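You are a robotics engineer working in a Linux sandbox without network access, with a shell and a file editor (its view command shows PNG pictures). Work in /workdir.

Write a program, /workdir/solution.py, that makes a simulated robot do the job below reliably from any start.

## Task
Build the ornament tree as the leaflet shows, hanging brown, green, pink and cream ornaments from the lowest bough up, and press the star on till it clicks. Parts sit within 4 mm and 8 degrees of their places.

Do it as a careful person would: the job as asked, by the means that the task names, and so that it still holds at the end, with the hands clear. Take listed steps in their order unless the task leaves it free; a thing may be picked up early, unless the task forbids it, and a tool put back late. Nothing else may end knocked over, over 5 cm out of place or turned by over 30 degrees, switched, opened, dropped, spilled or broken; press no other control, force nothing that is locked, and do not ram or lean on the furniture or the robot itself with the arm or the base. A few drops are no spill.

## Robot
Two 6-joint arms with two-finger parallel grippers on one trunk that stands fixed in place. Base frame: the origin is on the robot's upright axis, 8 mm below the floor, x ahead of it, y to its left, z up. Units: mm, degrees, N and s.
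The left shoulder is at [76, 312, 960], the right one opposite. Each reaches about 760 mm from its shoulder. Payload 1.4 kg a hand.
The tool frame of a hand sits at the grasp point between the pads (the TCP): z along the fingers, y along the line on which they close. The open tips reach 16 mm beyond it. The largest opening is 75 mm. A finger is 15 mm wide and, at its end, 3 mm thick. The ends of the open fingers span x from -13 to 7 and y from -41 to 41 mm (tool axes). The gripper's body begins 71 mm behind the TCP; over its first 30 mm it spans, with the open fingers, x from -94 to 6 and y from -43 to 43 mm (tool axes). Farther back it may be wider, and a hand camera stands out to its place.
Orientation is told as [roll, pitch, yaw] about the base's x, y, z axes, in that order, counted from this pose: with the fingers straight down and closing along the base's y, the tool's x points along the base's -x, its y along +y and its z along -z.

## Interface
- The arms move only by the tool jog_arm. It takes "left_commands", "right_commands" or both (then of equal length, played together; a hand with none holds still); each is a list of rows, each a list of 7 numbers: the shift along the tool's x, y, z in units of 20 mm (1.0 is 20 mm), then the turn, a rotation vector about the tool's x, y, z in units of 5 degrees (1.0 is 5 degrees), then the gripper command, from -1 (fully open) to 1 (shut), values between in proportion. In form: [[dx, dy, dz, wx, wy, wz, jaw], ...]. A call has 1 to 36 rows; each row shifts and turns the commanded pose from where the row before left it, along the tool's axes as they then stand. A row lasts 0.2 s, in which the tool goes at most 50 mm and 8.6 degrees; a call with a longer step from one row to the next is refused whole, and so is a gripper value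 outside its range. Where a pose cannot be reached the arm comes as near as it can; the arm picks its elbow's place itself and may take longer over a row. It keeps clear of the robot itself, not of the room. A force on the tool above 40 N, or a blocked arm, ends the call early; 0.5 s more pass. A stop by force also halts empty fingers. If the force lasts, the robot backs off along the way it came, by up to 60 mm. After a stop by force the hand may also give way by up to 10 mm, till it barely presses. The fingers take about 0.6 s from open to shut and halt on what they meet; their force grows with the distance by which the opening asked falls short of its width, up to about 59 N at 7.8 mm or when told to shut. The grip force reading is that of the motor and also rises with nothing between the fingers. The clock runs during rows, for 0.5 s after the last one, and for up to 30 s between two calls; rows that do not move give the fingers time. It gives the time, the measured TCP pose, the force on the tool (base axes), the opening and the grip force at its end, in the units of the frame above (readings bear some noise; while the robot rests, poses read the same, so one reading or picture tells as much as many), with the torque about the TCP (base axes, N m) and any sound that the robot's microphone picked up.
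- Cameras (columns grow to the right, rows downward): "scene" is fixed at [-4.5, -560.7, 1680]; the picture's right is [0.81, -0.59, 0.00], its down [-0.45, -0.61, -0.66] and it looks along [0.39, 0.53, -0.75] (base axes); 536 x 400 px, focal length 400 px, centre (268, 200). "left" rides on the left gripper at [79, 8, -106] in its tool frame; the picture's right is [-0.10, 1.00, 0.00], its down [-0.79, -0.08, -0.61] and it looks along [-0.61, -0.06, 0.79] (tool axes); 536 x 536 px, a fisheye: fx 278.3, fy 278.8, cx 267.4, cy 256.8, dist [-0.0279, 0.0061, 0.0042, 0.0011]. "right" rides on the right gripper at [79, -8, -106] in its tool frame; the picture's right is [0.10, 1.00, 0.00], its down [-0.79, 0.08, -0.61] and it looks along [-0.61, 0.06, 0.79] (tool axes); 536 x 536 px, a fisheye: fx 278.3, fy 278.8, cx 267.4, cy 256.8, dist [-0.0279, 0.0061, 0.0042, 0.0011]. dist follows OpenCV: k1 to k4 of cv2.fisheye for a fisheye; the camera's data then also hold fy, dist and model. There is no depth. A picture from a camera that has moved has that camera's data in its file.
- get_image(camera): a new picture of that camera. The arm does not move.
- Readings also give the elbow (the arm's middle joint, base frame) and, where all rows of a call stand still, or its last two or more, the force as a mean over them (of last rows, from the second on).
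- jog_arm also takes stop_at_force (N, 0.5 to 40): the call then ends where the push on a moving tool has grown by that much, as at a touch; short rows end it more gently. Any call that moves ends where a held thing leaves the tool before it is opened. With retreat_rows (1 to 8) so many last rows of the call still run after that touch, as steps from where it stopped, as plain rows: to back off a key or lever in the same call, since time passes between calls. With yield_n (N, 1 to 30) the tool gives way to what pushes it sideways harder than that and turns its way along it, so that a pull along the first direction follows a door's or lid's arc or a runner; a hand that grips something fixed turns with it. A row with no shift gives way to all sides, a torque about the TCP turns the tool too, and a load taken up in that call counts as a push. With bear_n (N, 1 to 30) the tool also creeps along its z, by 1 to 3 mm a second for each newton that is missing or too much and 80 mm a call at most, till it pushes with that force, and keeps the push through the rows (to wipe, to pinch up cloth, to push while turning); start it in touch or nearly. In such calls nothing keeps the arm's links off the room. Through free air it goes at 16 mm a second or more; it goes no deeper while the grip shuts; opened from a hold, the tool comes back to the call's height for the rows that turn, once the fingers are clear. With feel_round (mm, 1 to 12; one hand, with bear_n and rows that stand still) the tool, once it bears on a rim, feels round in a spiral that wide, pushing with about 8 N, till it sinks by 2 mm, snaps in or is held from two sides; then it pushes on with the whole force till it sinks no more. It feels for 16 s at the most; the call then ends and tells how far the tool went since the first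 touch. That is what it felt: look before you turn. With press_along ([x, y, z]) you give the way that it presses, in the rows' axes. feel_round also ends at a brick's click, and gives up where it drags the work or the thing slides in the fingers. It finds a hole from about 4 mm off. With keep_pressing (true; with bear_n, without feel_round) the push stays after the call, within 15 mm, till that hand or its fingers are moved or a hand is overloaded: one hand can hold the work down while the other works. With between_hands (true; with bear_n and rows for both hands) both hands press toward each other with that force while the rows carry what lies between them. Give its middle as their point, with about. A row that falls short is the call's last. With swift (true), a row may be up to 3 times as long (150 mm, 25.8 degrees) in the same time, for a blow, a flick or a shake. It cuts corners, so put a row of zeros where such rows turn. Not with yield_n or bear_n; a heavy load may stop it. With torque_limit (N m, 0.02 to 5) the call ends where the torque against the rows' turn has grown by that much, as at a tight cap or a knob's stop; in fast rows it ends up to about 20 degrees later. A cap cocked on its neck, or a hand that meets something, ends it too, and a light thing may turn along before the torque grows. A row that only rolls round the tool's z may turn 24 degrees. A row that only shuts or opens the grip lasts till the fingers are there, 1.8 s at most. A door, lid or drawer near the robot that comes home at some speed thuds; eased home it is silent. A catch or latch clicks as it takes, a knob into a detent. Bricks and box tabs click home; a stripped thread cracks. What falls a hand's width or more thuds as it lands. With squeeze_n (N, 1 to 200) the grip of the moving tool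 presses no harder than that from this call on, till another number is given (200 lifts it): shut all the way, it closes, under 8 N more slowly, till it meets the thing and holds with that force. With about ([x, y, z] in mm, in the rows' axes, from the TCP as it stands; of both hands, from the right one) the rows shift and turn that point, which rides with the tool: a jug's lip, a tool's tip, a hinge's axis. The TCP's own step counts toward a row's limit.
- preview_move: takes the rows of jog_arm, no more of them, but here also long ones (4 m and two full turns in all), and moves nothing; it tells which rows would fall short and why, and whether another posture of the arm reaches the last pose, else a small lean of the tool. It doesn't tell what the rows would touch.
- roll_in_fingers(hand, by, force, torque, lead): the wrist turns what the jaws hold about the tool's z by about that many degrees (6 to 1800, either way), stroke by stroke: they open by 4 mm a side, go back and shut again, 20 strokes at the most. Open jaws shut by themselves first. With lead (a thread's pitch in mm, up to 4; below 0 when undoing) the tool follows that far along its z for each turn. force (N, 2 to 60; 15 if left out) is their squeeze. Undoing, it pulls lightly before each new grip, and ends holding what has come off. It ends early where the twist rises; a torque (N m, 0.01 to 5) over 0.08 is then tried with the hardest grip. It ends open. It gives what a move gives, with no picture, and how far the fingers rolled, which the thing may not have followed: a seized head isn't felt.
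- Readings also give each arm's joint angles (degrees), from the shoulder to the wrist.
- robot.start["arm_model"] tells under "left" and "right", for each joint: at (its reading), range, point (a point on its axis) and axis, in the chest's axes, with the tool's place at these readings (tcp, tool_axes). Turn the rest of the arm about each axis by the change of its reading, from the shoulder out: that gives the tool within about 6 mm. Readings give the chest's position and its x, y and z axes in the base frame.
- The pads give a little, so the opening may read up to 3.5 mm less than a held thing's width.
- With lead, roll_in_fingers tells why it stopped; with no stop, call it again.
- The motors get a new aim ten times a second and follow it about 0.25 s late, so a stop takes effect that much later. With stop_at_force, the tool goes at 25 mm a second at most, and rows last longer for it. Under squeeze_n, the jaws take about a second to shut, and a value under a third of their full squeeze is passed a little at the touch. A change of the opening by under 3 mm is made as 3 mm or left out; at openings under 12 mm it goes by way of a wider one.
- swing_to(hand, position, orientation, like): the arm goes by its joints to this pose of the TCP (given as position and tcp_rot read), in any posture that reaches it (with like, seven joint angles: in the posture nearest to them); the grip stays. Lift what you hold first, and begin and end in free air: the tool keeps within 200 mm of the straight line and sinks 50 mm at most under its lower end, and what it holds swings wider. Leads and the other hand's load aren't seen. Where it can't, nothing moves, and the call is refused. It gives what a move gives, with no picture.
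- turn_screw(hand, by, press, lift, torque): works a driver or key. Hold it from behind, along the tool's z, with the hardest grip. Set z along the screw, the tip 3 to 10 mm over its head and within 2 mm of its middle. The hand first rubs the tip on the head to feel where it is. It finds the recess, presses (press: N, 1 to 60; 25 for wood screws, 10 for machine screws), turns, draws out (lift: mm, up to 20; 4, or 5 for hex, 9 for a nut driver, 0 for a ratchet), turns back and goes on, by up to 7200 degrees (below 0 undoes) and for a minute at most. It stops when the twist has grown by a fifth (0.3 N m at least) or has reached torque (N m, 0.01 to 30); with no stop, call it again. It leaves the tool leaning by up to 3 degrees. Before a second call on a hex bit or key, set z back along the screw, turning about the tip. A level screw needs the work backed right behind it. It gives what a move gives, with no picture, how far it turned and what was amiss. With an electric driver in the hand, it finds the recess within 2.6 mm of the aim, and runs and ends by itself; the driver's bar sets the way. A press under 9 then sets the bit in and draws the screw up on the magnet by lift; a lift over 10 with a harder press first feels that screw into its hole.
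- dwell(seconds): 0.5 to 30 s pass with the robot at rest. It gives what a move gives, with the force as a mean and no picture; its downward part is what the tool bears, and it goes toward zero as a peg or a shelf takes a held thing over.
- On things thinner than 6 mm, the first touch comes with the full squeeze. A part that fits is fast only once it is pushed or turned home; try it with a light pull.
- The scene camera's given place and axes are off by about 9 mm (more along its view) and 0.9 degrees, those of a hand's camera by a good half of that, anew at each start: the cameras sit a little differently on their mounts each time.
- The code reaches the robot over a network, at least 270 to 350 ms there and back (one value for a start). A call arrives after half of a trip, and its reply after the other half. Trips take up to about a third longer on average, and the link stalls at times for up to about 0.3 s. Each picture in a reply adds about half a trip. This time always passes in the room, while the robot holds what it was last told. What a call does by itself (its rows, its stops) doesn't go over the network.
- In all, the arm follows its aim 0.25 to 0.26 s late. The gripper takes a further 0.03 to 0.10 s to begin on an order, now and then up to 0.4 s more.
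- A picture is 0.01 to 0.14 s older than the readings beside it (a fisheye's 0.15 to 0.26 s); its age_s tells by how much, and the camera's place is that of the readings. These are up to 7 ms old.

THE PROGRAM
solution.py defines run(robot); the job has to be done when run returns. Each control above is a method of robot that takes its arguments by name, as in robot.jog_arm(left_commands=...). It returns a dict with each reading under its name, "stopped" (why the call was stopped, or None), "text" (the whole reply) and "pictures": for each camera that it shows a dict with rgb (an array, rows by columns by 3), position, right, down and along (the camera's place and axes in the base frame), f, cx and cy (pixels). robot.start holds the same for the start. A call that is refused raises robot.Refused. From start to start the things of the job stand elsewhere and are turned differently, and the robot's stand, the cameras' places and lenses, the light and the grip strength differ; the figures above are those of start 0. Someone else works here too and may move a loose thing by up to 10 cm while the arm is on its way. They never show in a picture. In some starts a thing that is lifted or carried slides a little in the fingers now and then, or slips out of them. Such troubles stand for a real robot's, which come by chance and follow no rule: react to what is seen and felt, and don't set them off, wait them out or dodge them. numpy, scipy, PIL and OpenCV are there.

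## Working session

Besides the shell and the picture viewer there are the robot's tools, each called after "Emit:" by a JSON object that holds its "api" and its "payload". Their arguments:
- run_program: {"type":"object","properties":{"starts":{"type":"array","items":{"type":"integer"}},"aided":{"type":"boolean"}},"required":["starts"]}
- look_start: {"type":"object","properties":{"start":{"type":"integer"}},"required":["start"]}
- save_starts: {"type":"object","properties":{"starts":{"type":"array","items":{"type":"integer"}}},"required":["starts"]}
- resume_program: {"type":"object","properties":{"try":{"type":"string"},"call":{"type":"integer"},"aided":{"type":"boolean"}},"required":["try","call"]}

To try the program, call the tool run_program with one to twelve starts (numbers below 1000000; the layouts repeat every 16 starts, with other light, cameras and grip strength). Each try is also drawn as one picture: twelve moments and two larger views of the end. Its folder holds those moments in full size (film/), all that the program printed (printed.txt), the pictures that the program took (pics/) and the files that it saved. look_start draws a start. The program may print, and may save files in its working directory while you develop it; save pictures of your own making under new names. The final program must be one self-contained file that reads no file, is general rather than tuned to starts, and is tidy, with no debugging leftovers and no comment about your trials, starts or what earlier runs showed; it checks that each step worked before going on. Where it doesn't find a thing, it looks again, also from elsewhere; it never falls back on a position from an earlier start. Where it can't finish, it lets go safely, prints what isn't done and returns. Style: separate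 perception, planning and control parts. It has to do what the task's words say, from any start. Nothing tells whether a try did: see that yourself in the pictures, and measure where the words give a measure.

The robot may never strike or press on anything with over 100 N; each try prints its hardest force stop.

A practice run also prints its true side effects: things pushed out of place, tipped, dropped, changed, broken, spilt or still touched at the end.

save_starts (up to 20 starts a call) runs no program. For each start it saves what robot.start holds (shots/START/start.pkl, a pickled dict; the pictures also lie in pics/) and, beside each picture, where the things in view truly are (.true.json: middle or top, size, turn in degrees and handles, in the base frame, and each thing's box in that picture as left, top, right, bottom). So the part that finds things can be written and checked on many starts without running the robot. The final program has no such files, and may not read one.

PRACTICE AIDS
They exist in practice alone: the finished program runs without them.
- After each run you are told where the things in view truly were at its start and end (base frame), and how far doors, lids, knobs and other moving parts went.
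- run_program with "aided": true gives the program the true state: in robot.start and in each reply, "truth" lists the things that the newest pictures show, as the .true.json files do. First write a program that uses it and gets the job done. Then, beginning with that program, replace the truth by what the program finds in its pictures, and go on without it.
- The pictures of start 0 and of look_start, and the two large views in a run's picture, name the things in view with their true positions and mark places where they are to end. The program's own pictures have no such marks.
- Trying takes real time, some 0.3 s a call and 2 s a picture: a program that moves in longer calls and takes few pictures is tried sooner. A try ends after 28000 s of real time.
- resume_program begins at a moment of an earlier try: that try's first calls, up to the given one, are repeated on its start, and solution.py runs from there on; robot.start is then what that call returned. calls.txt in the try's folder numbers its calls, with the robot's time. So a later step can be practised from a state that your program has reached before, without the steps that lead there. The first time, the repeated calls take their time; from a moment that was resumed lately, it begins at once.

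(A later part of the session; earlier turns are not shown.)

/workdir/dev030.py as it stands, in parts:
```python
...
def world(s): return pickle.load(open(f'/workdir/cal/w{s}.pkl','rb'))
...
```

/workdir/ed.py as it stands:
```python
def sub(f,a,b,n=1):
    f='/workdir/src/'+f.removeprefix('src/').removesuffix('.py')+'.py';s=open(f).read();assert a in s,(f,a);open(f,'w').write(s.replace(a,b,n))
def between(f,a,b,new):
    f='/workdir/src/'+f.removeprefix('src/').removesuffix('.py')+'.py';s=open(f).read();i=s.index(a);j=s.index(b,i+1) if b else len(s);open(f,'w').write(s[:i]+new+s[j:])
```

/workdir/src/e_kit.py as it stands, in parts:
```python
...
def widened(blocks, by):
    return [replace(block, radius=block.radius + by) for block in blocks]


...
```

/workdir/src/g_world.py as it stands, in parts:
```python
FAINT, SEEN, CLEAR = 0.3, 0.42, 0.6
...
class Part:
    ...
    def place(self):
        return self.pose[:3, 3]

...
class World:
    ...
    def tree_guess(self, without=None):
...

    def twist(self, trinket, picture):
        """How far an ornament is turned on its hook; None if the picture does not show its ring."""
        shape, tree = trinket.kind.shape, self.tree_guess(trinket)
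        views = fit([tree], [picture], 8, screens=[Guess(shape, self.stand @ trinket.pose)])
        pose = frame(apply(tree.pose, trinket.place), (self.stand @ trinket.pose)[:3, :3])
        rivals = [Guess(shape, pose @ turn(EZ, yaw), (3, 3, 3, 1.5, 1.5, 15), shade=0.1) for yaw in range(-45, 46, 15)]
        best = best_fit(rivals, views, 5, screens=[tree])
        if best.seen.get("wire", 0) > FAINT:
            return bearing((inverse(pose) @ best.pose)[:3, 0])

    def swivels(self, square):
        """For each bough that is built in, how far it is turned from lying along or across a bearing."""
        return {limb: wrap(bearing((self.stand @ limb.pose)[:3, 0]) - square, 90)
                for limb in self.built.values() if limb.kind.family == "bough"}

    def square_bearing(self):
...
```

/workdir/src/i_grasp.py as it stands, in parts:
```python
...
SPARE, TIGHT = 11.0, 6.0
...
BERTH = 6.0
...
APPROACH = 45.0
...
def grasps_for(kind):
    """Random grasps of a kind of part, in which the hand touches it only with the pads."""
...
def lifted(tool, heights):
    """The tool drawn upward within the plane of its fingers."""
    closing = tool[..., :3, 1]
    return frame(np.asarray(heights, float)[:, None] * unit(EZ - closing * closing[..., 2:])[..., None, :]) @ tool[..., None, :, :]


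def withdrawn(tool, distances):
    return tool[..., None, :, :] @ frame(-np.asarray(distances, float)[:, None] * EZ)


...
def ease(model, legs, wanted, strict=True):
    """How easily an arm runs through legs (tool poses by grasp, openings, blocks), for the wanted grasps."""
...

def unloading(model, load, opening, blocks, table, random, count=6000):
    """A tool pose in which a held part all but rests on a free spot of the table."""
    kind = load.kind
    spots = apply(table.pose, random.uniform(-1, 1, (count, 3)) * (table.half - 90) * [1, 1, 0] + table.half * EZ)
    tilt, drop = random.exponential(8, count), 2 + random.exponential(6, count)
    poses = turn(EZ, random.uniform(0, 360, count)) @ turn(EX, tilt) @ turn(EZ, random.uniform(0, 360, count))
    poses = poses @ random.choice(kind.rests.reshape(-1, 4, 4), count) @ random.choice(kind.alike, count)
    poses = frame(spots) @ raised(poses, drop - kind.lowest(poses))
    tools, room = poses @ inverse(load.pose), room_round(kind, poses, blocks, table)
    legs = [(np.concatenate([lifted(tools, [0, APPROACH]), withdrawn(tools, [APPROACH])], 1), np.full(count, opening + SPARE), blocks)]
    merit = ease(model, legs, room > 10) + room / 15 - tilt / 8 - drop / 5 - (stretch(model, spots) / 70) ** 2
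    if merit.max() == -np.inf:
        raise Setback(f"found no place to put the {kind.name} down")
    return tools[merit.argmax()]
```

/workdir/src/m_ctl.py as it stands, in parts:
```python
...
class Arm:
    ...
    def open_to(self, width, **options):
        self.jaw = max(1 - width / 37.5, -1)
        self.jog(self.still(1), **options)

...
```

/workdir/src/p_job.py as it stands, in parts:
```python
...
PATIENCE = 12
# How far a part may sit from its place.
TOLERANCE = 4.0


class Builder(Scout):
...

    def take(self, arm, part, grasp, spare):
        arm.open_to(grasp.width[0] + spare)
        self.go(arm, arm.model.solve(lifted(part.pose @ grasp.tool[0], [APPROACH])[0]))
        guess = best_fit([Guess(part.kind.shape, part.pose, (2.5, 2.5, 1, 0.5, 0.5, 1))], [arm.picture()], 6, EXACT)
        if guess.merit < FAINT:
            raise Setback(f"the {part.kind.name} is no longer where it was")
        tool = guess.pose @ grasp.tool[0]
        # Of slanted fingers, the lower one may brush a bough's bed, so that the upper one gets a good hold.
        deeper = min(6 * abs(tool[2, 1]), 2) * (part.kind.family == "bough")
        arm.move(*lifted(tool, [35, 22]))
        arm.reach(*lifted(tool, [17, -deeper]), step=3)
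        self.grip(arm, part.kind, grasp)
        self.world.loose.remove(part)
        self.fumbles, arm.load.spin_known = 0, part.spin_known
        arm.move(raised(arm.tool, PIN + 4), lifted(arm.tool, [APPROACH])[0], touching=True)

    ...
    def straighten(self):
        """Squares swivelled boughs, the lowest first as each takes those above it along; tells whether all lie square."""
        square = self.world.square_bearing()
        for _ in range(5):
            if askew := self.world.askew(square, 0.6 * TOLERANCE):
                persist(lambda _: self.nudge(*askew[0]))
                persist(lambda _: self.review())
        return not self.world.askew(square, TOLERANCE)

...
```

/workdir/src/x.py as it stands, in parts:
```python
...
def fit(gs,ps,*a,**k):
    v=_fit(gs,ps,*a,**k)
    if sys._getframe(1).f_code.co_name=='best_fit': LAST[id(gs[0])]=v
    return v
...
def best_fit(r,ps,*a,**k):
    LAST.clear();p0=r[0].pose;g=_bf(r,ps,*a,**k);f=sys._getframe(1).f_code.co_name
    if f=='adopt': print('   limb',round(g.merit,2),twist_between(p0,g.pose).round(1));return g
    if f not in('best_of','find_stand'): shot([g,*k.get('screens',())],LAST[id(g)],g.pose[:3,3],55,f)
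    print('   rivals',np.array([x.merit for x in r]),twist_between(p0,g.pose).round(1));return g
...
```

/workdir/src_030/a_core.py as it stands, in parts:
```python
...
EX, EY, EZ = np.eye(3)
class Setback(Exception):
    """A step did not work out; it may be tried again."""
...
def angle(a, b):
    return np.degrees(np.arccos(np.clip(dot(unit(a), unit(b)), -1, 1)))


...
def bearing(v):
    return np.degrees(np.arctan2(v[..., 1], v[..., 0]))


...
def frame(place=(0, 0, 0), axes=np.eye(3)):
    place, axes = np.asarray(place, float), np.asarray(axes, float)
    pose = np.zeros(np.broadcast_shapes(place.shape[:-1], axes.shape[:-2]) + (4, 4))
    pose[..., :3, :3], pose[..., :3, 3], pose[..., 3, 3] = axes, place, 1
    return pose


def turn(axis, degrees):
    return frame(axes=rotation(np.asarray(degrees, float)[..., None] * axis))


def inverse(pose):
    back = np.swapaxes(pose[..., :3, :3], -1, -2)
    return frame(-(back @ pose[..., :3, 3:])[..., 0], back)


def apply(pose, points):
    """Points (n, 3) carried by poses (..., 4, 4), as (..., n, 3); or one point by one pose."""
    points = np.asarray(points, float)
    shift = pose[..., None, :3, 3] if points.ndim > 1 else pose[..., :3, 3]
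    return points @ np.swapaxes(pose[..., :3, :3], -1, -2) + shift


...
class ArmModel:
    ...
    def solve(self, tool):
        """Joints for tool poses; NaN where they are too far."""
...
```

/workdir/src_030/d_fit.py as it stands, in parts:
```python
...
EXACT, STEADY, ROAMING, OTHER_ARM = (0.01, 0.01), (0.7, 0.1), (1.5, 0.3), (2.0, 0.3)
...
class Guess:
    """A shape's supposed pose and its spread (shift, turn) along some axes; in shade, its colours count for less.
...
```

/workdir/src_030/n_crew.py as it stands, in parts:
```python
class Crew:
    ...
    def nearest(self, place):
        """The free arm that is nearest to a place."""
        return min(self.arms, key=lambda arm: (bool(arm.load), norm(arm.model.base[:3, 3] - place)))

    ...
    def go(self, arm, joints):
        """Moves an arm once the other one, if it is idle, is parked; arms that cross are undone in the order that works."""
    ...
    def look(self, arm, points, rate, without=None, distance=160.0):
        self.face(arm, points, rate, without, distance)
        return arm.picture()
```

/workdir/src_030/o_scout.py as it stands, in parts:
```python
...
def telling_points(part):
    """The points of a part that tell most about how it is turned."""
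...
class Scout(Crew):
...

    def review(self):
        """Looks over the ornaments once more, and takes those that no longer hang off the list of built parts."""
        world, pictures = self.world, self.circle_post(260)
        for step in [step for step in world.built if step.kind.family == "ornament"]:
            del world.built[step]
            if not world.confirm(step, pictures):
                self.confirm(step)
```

```bash
cd /workdir && cat > /tmp/e.py <<'EOF'
from ed import *
between('g_world','    def twist(self','    def swivels','''    def twist(self, trinket, picture):
        """How far an ornament is turned on its hook; None if the picture does not show its ring."""
        shape, tree = trinket.kind.shape, self.tree_guess(trinket)
        views = fit([tree], [picture], 8, screens=[Guess(shape, self.stand @ trinket.pose)])
        pose, fits = frame(apply(tree.pose, trinket.place), (self.stand @ trinket.pose)[:3, :3]), []
        for yaw in range(-45, 46, 15):
            guess = Guess(shape, pose @ turn(EZ, yaw), (3, 3, 3, 1.5, 1.5, 15), shade=0.1)
            fit([guess], views, 5, screens=[tree])
            twist = bearing((inverse(pose) @ guess.pose)[:3, 0])
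            # What seems to be a ring along the bough is the hook.
            if guess.seen.get("wire", 0) > FAINT and abs(twist) < 60:
                fits.append((guess.merit, twist))
        return max(fits)[1] if fits else None

''')
sub('o_scout','''    def review(self):''','''    def twist(self, trinket):
        """How far an ornament is turned on its hook, as seen from above with its ring a slim oval; None if that is not seen."""
        part = Part(trinket.kind, self.world.stand @ trinket.pose)

        def rate(slant, toward):
            return -abs(abs(angle(toward, part.pose[:3, 0]) - 90) - slant) / 7 - 4 * abs(toward @ part.pose[:3, 1]) + toward[:, 2]

        for slant in (25, 38):
            picture = self.look(self.nearest(part.place), telling_points(part), partial(rate, slant), trinket, 130)
            if (twist := self.world.twist(trinket, picture)) is not None:
                return twist

    def review(self):''')
sub('i_grasp','''def unloading(''','''def untwisting(model, trinket, twist, blocks):
    """(merit, grasp) for taking hold of an ornament on its hook and turning it back by its twist."""
    grasps = grasps_for(trinket.kind)
    legs = [(withdrawn(pose @ grasps.tool, [0, 15, 30, APPROACH]), grasps.width + SPARE, widened(blocks, BERTH / 2))
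            for pose in trinket.pose @ turn(EZ, [0, -twist / 2, -twist])]
    merit = 3 * ease(model, legs, grasps.placing > -np.inf) + grasps.placing + grasps.carrying
    return merit.max(), grasps[[merit.argmax()]]


def unloading(''')
sub('p_job','''# How far a part may sit from its place.
TOLERANCE = 4.0
''','''# How far a part may sit from its place, and be turned; from a share of that on, it is put right.
TOLERANCE, TURN_TOLERANCE, FUSSINESS = 4.0, 8.0, 0.6
''')
sub('p_job','0.6 * TOLERANCE','FUSSINESS * TOLERANCE')
between('p_job','    def take(self','        # Of slanted','''    def sight(self, arm, part):
        """A part's pose in the reckoning of the hand that is about to grip it."""
        guess = best_fit([Guess(part.kind.shape, part.pose, (2.5, 2.5, 1, 0.5, 0.5, 1))], [arm.picture()], 6, EXACT)
        if guess.merit < FAINT:
            raise Setback(f"the {part.kind.name} is no longer where it was")
        return guess.pose

    def take(self, arm, part, grasp, spare):
        arm.open_to(grasp.width[0] + spare)
        self.go(arm, arm.model.solve(lifted(part.pose @ grasp.tool[0], [APPROACH])[0]))
        tool = self.sight(arm, part) @ grasp.tool[0]
''')
EOF
echo skip
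```

```text
skip
```

```bash
cd /workdir && ls src && wc -l src/*.py && cat /tmp/e.py
```

```text
a_core.py
b_cam.py
base.py
c_cal.py
d_fit.py
dog.py
e1.py
e2.py
e3.py
e4.py
e5.py
e6.py
e7.py
e8.py
e_kit.py
f_find.py
g_world.py
h_plan.py
i_grasp.py
m_ctl.py
n_crew.py
o_scout.py
p_job.py
x.py
x12.py
y1.py
y4.py
y5.py
y6.py
   270 src/a_core.py
   148 src/b_cam.py
    57 src/base.py
   166 src/c_cal.py
   211 src/d_fit.py
     3 src/dog.py
    16 src/e1.py
    26 src/e2.py
    28 src/e3.py
    14 src/e4.py
    15 src/e5.py
    49 src/e6.py
    15 src/e7.py
    21 src/e8.py
   157 src/e_kit.py
   194 src/f_find.py
   252 src/g_world.py
   228 src/h_plan.py
   434 src/i_grasp.py
   123 src/m_ctl.py
    72 src/n_crew.py
   157 src/o_scout.py
   369 src/p_job.py
    95 src/x.py
    21 src/x12.py
    17 src/y1.py
    31 src/y4.py
    10 src/y5.py
    42 src/y6.py
  3241 total
from ed import *
between('g_world','    def twist(self','    def swivels','''    def twist(self, trinket, picture):
        """How far an ornament is turned on its hook; None if the picture does not show its ring."""
        shape, tree = trinket.kind.shape, self.tree_guess(trinket)
        views = fit([tree], [picture], 8, screens=[Guess(shape, self.stand @ trinket.pose)])
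        pose, fits = frame(apply(tree.pose, trinket.place), (self.stand @ trinket.pose)[:3, :3]), []
        for yaw in range(-45, 46, 15):
            guess = Guess(shape, pose @ turn(EZ, yaw), (3, 3, 3, 1.5, 1.5, 15), shade=0.1)
            fit([guess], views, 5, screens=[tree])
            twist = bearing((inverse(pose) @ guess.pose)[:3, 0])
            # What seems to be a ring along the bough is the hook.
            if guess.seen.get("wire", 0) > FAINT and abs(twist) < 60:
                fits.append((guess.merit, twist))
        return max(fits)[1] if fits else None

''')
sub('o_scout','''    def review(self):''','''    def twist(self, trinket):
        """How far an ornament is turned on its hook, as seen from above with its ring a slim oval; None if that is not seen."""
        part = Part(trinket.kind, self.world.stand @ trinket.pose)

        def rate(slant, toward):
            return -abs(abs(angle(toward, part.pose[:3, 0]) - 90) - slant) / 7 - 4 * abs(toward @ part.pose[:3, 1]) + toward[:, 2]

        for slant in (25, 38):
            picture = self.look(self.nearest(part.place), telling_points(part), partial(rate, slant), trinket, 130)
            if (twist := self.world.twist(trinket, picture)) is not None:
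                return twist

    def review(self):''')
sub('i_grasp','''def unloading(''','''def untwisting(model, trinket, twist, blocks):
    """(merit, grasp) for taking hold of an ornament on its hook and turning it back by its twist."""
    grasps = grasps_for(trinket.kind)
    legs = [(withdrawn(pose @ grasps.tool, [0, 15, 30, APPROACH]), grasps.width + SPARE, widened(blocks, BERTH / 2))
            for pose in trinket.pose @ turn(EZ, [0, -twist / 2, -twist])]
    merit = 3 * ease(model, legs, grasps.placing > -np.inf) + grasps.placing + grasps.carrying
    return merit.max(), grasps[[merit.argmax()]]


def unloading(''')
sub('p_job','''# How far a part may sit from its place.
TOLERANCE = 4.0
''','''# How far a part may sit from its place, and be turned; from a share of that on, it is put right.
TOLERANCE, TURN_TOLERANCE, FUSSINESS = 4.0, 8.0, 0.6
''')
sub('p_job','0.6 * TOLERANCE','FUSSINESS * TOLERANCE')
between('p_job','    def take(self','        # Of slanted','''    def sight(self, arm, part):
        """A part's pose in the reckoning of the hand that is about to grip it."""
        guess = best_fit([Guess(part.kind.shape, part.pose, (2.5, 2.5, 1, 0.5, 0.5, 1))], [arm.picture()], 6, EXACT)
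        if guess.merit < FAINT:
            raise Setback(f"the {part.kind.name} is no longer where it was")
        return guess.pose

    def take(self, arm, part, grasp, spare):
        arm.open_to(grasp.width[0] + spare)
        self.go(arm, arm.model.solve(lifted(part.pose @ grasp.tool[0], [APPROACH])[0]))
        tool = self.sight(arm, part) @ grasp.tool[0]
''')
```

```bash
cd /workdir && cat src/p_job.py
```

```text
# =============================================================================
# The job: building
# =============================================================================

# The costs of the makeshifts that plans may resort to, one after the other.
LEEWAYS = (0, 3, 6)
PATIENCE = 12
# How far a part may sit from its place.
TOLERANCE = 4.0


class Builder(Scout):
    def __init__(self, robot):
        super().__init__(robot)
        # The step at which the part in hand was last brought to the tree.
        self.tried = None
        # The setbacks since the stage was begun, and since the part was taken up.
        self.setbacks, self.fumbles = 0, 0

    def planner(self, steps, leeway=0, without=None):
        world, caprice = self.world, 1.5 * min(self.setbacks, 3)
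        anchors = {step: world.anchor(step) for step in steps}
        return Planner([arm.model for arm in self.arms], anchors, world.blocks(without), world.table, self.random, leeway, caprice)

    def grip(self, arm, kind, grasp):
        soft, width = kind.family == "ornament", grasp.width[0]
        arm.shut(grasp.force[0])
        if soft and arm.opening > width - 2.5:
            # Paper bulges from the other hand's grip; pinched to size now, it can't let the fingers snap in later.
            arm.open_to(width - 5.8, squeeze_n=12)
            arm.shut(grasp.force[0])
        if not 0.55 * width < arm.opening < (width - 0.5 if soft else width + 6):
            arm.open_to(width + SPARE)
            arm.move(withdrawn(arm.tool, [APPROACH])[0], touching=True)
            raise Setback(f"the {arm.hand} hand missed the {kind.name}")
        arm.load, arm.grasp, self.views = Part(kind, inverse(grasp.tool[0])), grasp, []

    def let_go(self, arm):
        """Opens a hand and draws it straight back, the farther the more room there is."""
        arm.load = None
        arm.open_to(arm.grasp.width[0] + SPARE)
        way = withdrawn(arm.tool, APPROACH + 15 * np.arange(5))
        free = arm.space(self.blocks() + self.other(arm).obstacles).clearance(arm.model.solve(way[1:])) > MARGIN
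        arm.move(way[np.argmin([*free, False])], touching=True)

    def take(self, arm, part, grasp, spare):
        arm.open_to(grasp.width[0] + spare)
        self.go(arm, arm.model.solve(lifted(part.pose @ grasp.tool[0], [APPROACH])[0]))
        guess = best_fit([Guess(part.kind.shape, part.pose, (2.5, 2.5, 1, 0.5, 0.5, 1))], [arm.picture()], 6, EXACT)
        if guess.merit < FAINT:
            raise Setback(f"the {part.kind.name} is no longer where it was")
        tool = guess.pose @ grasp.tool[0]
        # Of slanted fingers, the lower one may brush a bough's bed, so that the upper one gets a good hold.
        deeper = min(6 * abs(tool[2, 1]), 2) * (part.kind.family == "bough")
        arm.move(*lifted(tool, [35, 22]))
        arm.reach(*lifted(tool, [17, -deeper]), step=3)
        self.grip(arm, part.kind, grasp)
        self.world.loose.remove(part)
        self.fumbles, arm.load.spin_known = 0, part.spin_known
        arm.move(raised(arm.tool, PIN + 4), lifted(arm.tool, [APPROACH])[0], touching=True)

    def shove(self, part):
        """Pushes a loose part to a handier spot, if a hand can get at it."""
        world = self.world
        plans = [(*shoving(arm.model, part, world.blocks(part), world.bed(part), world.table, self.random), arm) for arm in self.arms]
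        merit, (above, start, end), shift, arm = max(plans, key=lambda plan: plan[0])
        if merit > -np.inf:
            arm.open_to(FORK)
            self.go(arm, arm.model.solve(above))
            arm.reach(start)
            arm.feel(straight(start, end, 5), stop_at_force=20)
            part.pose = frame(shift + (arm.tool - end)[:3, 3]) @ part.pose
            arm.move(raised(arm.tool, APPROACH), touching=True)

    def fetch(self, steps):
        part = self.find(steps[0].kind)
        part.refusals += 1
        for leeway in LEEWAYS:
            planner = self.planner(steps, leeway, part)
            if choice := planner.pick(part, self.world.bed(part)):
                _, model, grasp, spare = choice
                self.take(self.arms[model.side < 0], part, grasp, spare)
                for _ in range(3):
                    if not self.holder.load.spin_known:
                        self.hold_out(self.holder, planner)
                return
        if part.refusals > 1:
            self.shove(part)
        raise Setback(f"found no way to take the {part.kind.name} from where it lay")

    def hold_out(self, arm, planner):
        """Shows a held part to the other hand's camera, to see how it lies in the fingers."""
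        postures, merit = planner.offers(arm.model)
        poses, room = arm.model.tool(postures) @ arm.load.pose, arm.space(self.blocks()).clearance(postures)
        away = norm(poses[:, :2, 3] - self.world.stand[:2, 3])
        self.go(arm, postures[np.argmax(merit + room / 10 + np.minimum(away, 250) / 80 + abs(poses[:, 2, 2]))])
        self.watch(arm)
        self.regard(arm, unsure=True)

    def hand_over(self, giver, planner, meeting):
        """Passes a part on, unless it turns out to lie in the fingers so that the hand-over has to be planned anew."""
        taker, load, grasp = self.other(giver), giver.load, meeting.grasp

        def goal(*distances):
            return withdrawn(inverse(self.discord) @ giver.tool @ load.pose @ grasp.tool[0], distances)

        self.go(giver, meeting.joints)
        taker.open_to(grasp.gape[0])
        self.watch(giver)
        self.regard(giver, unsure=True)
        if planner.still_meets(giver.model, giver.hold, meeting):
            self.go(taker, taker.model.solve(goal(APPROACH)[0]))
            self.regard(giver)
        if planner.still_meets(giver.model, giver.hold, meeting):
            taker.reach(*goal(35, 0))
            self.grip(taker, load.kind, grasp)
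            self.let_go(giver)

    def put_down(self, arm):
        load = arm.load
        tool = unloading(arm.model, load, arm.opening, self.blocks(), self.world.table, self.random)
        self.go(arm, arm.model.solve(lifted(tool, [APPROACH])[0]))
        arm.feel(straight(arm.tool, tool, 5), stop_at_force=12)
        self.world.loose.append(Part(load.kind, arm.tool @ load.pose))
        self.tried = None
        self.let_go(arm)

    def tools_along(self, arm, route):
        return self.world.anchor(route.step) @ route.way @ inverse(arm.load.pose)

    def aim_at(self, arm, route, unsure=False):
        """The tool's poses along a route, from both hands' pictures of the held part and the tree."""
        scaffold = self.world.scaffold(route.step)
        self.world.adopt(route.step, scaffold, *self.regard(arm, scaffold, unsure))
        return self.tools_along(arm, route)

    def line_up(self, arm, route, leeway):
        """Steers the held part to the start of a route, or of one near by that suits its grasp; gives that route, if any."""
        for tolerance in np.array([0, 1, 1.3, 1.6, 2]) * (2 if route.step.limb else 1):
            start = self.aim_at(arm, route, unsure=not tolerance)[0]
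            if norm(twist_between(arm.tool, start) / [2, 2, 4, 3, 3, 3]) < tolerance:
                return route
            planner = self.planner([route.step], leeway)
            if planner.placing(arm.model, arm.hold, route, strict=False)[0] == -np.inf:
                if not (route := planner.route_for(arm.model, arm.hold)):
                    return None
                start = self.tools_along(arm, route)[0]
            if norm(twist_between(arm.tool, start)) > 20:
                return None
            arm.move(start, rest=1)
        raise Setback(f"the {route.step.kind.name} does not line up with its place")

    def find_pin(self, arm, rim):
        """Lowers a part's hole over the pin, feeling to the sides if it lands on the tip; gives the shift that did it."""
        for aside in frame(3 * np.array([0 * EX, EX, -EX, EY, -EY])):
            above, lowered = aside @ raised(rim, [PIN + 4, 3])
            arm.reach(above, step=4)
            arm.move(lowered, step=4)
            if arm.tool[2, 3] < lowered[2, 3] + 6.5:
                return aside
            arm.move(above, step=4, touching=True)
        raise Setback(f"the {arm.load.kind.name} did not go over the pin")

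    def enter(self, arm, route, rim, vigour):
        """Works a part's hole over the post or the pin, and gives the tool's pose at the part's seat."""
        stand, top = self.world.stand, self.world.stand[:3, 3]
        if route.step.kind is STAR:
            poses = circling(vigour) @ rim
            arm.reach(raised(rim, 4), step=4)
            arm.move(poses[0])
        else:
            # The soft wrist suits the corner that is nearest to it.
            corners = sorted(CORNERS @ stand[:3, :3].T, key=lambda corner: corner @ (top - apply(rim, WRIST)))
            poses = max((frame(top) @ rocking(corner, vigour) @ frame(-top) @ rim for corner in corners),
                        key=lambda poses: len(arm.within_reach(poses)))
            poses = self.find_pin(arm, rim) @ poses
        arm.feel(arm.within_reach(poses), push=1.5, rest=1)
        _, rim, seat = self.aim_at(arm, route) @ arm.load.pose
        part = arm.tool @ arm.load.pose
        if part[2, 3] > rim[2, 3] - 4.8 or norm((part - rim)[:2, 3]) > 4:
            raise Setback(f"the {route.step.kind.name} did not go onto the post")
        return raised(arm.tool, seat[2, 3] - part[2, 3])

    def thread(self, arm, seat):
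        """Lets a part down the post, as far as the arm can, in a hold too loose to jam: a bough just rests on the lower finger."""
        flat = arm.load.kind.family == "bough"
        way = straight(arm.tool, raised(seat, -1 if flat else 4), 6)
        way = way[np.minimum.accumulate(arm.model.slack(arm.model.solve(way))) > 1]
        self.make_room(arm, np.vstack([arm.joints, arm.model.solve(way)]))
        arm.load = None
        if flat:
            arm.open_to(arm.opening + 8)
        for easing in (0, 4, 4):
            way = way[way[:, 2, 3] < arm.tool[2, 3] - 2 * easing]
            if not len(way) or arm.feel([raised(arm.tool, easing), *way], squeeze_n=5, stop_at_force=12):
                break

    def press_on(self, arm, seat):
        push = 0
        for harder in STAR_PUSHES:
            if arm.clicked or not arm.feel([seat] * 3, np.linspace(push, harder, 4)[1:]):
                break
            push = harder
        arm.feel([seat] * 4, np.linspace(push, 0, 5)[1:])
        if not arm.clicked:
            raise Setback("the star did not click")

    def mount(self, arm, route, tools, vigour):
        if route.step.limb:
            arm.move(tools[1], step=5)
            arm.move(raised(tools[2], 1), step=3)
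        elif route.step.kind is STAR:
            arm.clicked = False
            self.press_on(arm, self.enter(arm, route, tools[1], vigour))
        else:
            self.thread(arm, self.enter(arm, route, tools[1], vigour))

    def place(self, arm, route, leeway):
        """Puts the held part on the tree, unless it turns out to lie in the fingers so that the route won't do."""
        step, tools = route.step, self.tools_along(arm, route)
        self.go(arm, arm.model.solve(tools[0]))
        goal = apply(self.world.anchor(step), apply(route.way[1], (RING_HEIGHT + 8) * EZ) if step.limb else (PIN + 4) * EZ)
        for vigour in (1, 1.4, 1.8):
            self.watch(arm, [goal] * 4, arm.space([]).obstacles(arm.model.solve(raised(tools[1], -10))))
            if not (route := self.line_up(arm, route, leeway)):
                return
            self.tried, tools = step, self.tools_along(arm, route)
            try:
                self.mount(arm, route, tools, vigour)
                return self.let_go(arm)
            except Setback as setback:
                if not arm.load:
                    return self.let_go(arm)
                print(f"Trying again: {setback}.")
                if isinstance(setback, Balk):
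                    self.travel(self.other(arm), PARKED)
                arm.move(raised(arm.tool, tools[0][2, 3] - arm.tool[2, 3]), tools[0], step=4, touching=True)
        raise Setback(f"the {step.kind.name} keeps catching")

    def deliver(self, steps):
        """Takes the held part one move nearer to its place: onto the tree if that can be done, else into the other hand."""
        arm = self.holder
        for leeway in LEEWAYS:
            planner = self.planner(steps, leeway)
            if route := planner.route_for(arm.model, arm.hold):
                return self.place(arm, route, leeway)
            if meeting := planner.meeting(arm.model, arm.hold):
                return self.hand_over(arm, planner, meeting)
        raise Setback(f"found no way to place the {arm.load.kind.name}")

    def recover(self, steps):
        """After a setback: finds out afresh what the hands hold and how the stand stands."""
        for arm in self.arms:
            if arm.load:
                arm.jog(arm.still(5))
            elif arm.jaw == 1:
                arm.open_to(arm.opening + SPARE)
        arm = self.holder
        if arm:
            self.fumbles += 1
            if self.fumbles > 3:
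                return self.put_down(arm)
            self.hold_out(arm, self.planner(steps))
        if arm or self.tried in steps:
            self.study_post()

    def advance(self, steps):
        """Does one of the steps."""
        if not self.holder:
            if self.tried in steps:
                if self.confirm(self.tried):
                    return
                if not self.tried.limb:
                    self.world.loose.append(Part(self.tried.kind, self.world.stand @ self.tried.way[1]))
            self.fetch(steps)
        for _ in range(7):
            if self.holder:
                self.deliver(steps)
        if self.holder:
            raise Setback(f"found no grasp in which to place the {steps[0].kind.name}")
        if not self.confirm(self.tried):
            raise Setback(f"the {steps[0].kind.name} is not in its place")

    def nudge(self, limb, swivel):
        """Pushes a bough on the tree back by its swivel, if a hand can get at it."""
        world = self.world
        part = Part(limb.kind, world.stand @ limb.pose)
        plans = [(*nudging(arm.model, part, swivel, world.blocks(limb), self.random), arm) for arm in self.arms]
        merit, tools, arm = max(plans, key=lambda plan: plan[0])
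        if merit > -np.inf:
            arm.open_to(FORK)
            self.go(arm, arm.model.solve(tools[0]))
            picture = arm.picture()
            tree = best_fit([replace(world.tree_guess(), spread=(4, 4, 3, 0.2, 0.2, 0.2))], [picture], 8, EXACT)
            if tree.merit < FAINT:
                raise Setback("the tree is not to be seen")
            start, near, end = tree.pose @ inverse(world.stand) @ tools
            arm.move(near, step=5)
            arm.move(end, step=2)
            arm.move(start, touching=True)

    def straighten(self):
        """Squares swivelled boughs, the lowest first as each takes those above it along; tells whether all lie square."""
        square = self.world.square_bearing()
        for _ in range(5):
            if askew := self.world.askew(square, 0.6 * TOLERANCE):
                persist(lambda _: self.nudge(*askew[0]))
                persist(lambda _: self.review())
        return not self.world.askew(square, TOLERANCE)

    def choose_turn(self):
        """Settles which way round the boughs go on the square post."""
        world, models = self.world, [arm.model for arm in self.arms]
        world.stand = max(world.stand @ QUARTERS[:2], key=lambda stand: building_ease(models, world, stand, self.random))

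    def undone(self, steps):
        return [step for step in steps if not self.world or step not in self.world.built]

    def complete(self, stage, setbacks):
        self.setbacks = setbacks
        if setbacks:
            self.recover(self.undone(stage))
        for _ in self.undone(stage):
            self.advance(self.undone(stage))

    def build(self, stages):
        persist(lambda setbacks: self.survey(4 * setbacks))
        persist(lambda _: self.study_post())
        persist(partial(self.complete, stages[0]))
        persist(lambda _: self.study_post())
        self.choose_turn()
        for _ in range(3):
            for stage in stages:
                persist(partial(self.complete, stage))
            persist(lambda _: self.review())
            if self.straighten() and not any(map(self.undone, stages)):
                return
        raise Setback("the boughs and ornaments do not stay in their places")

    def stand_clear(self, _):
        if self.holder:
            self.put_down(self.holder)
        for arm in self.arms:
            self.go(arm, PARKED)
            arm.open_to(75)


def persist(action):
    """Repeats an action, which is told the number of setbacks so far, till it works out or patience ends."""
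    for setbacks in range(PATIENCE):
        try:
            return action(setbacks)
        except Setback as setback:
            print(f"Trying again: {setback}.")
    return action(PATIENCE)


def run(robot):
    builder, stages = Builder(robot), leaflet_stages()
    try:
        builder.build(stages)
        print("The tree is complete.")
    except Setback as setback:
        undone = [step.kind.name for stage in stages for step in builder.undone(stage)]
        print(f"Giving up: {setback}. Not done: {', '.join(undone) or 'checking and squaring the finished tree'}.")
    try:
        persist(builder.stand_clear)
    except Setback as setback:
        print(f"The hands are not clear: {setback}.")
```

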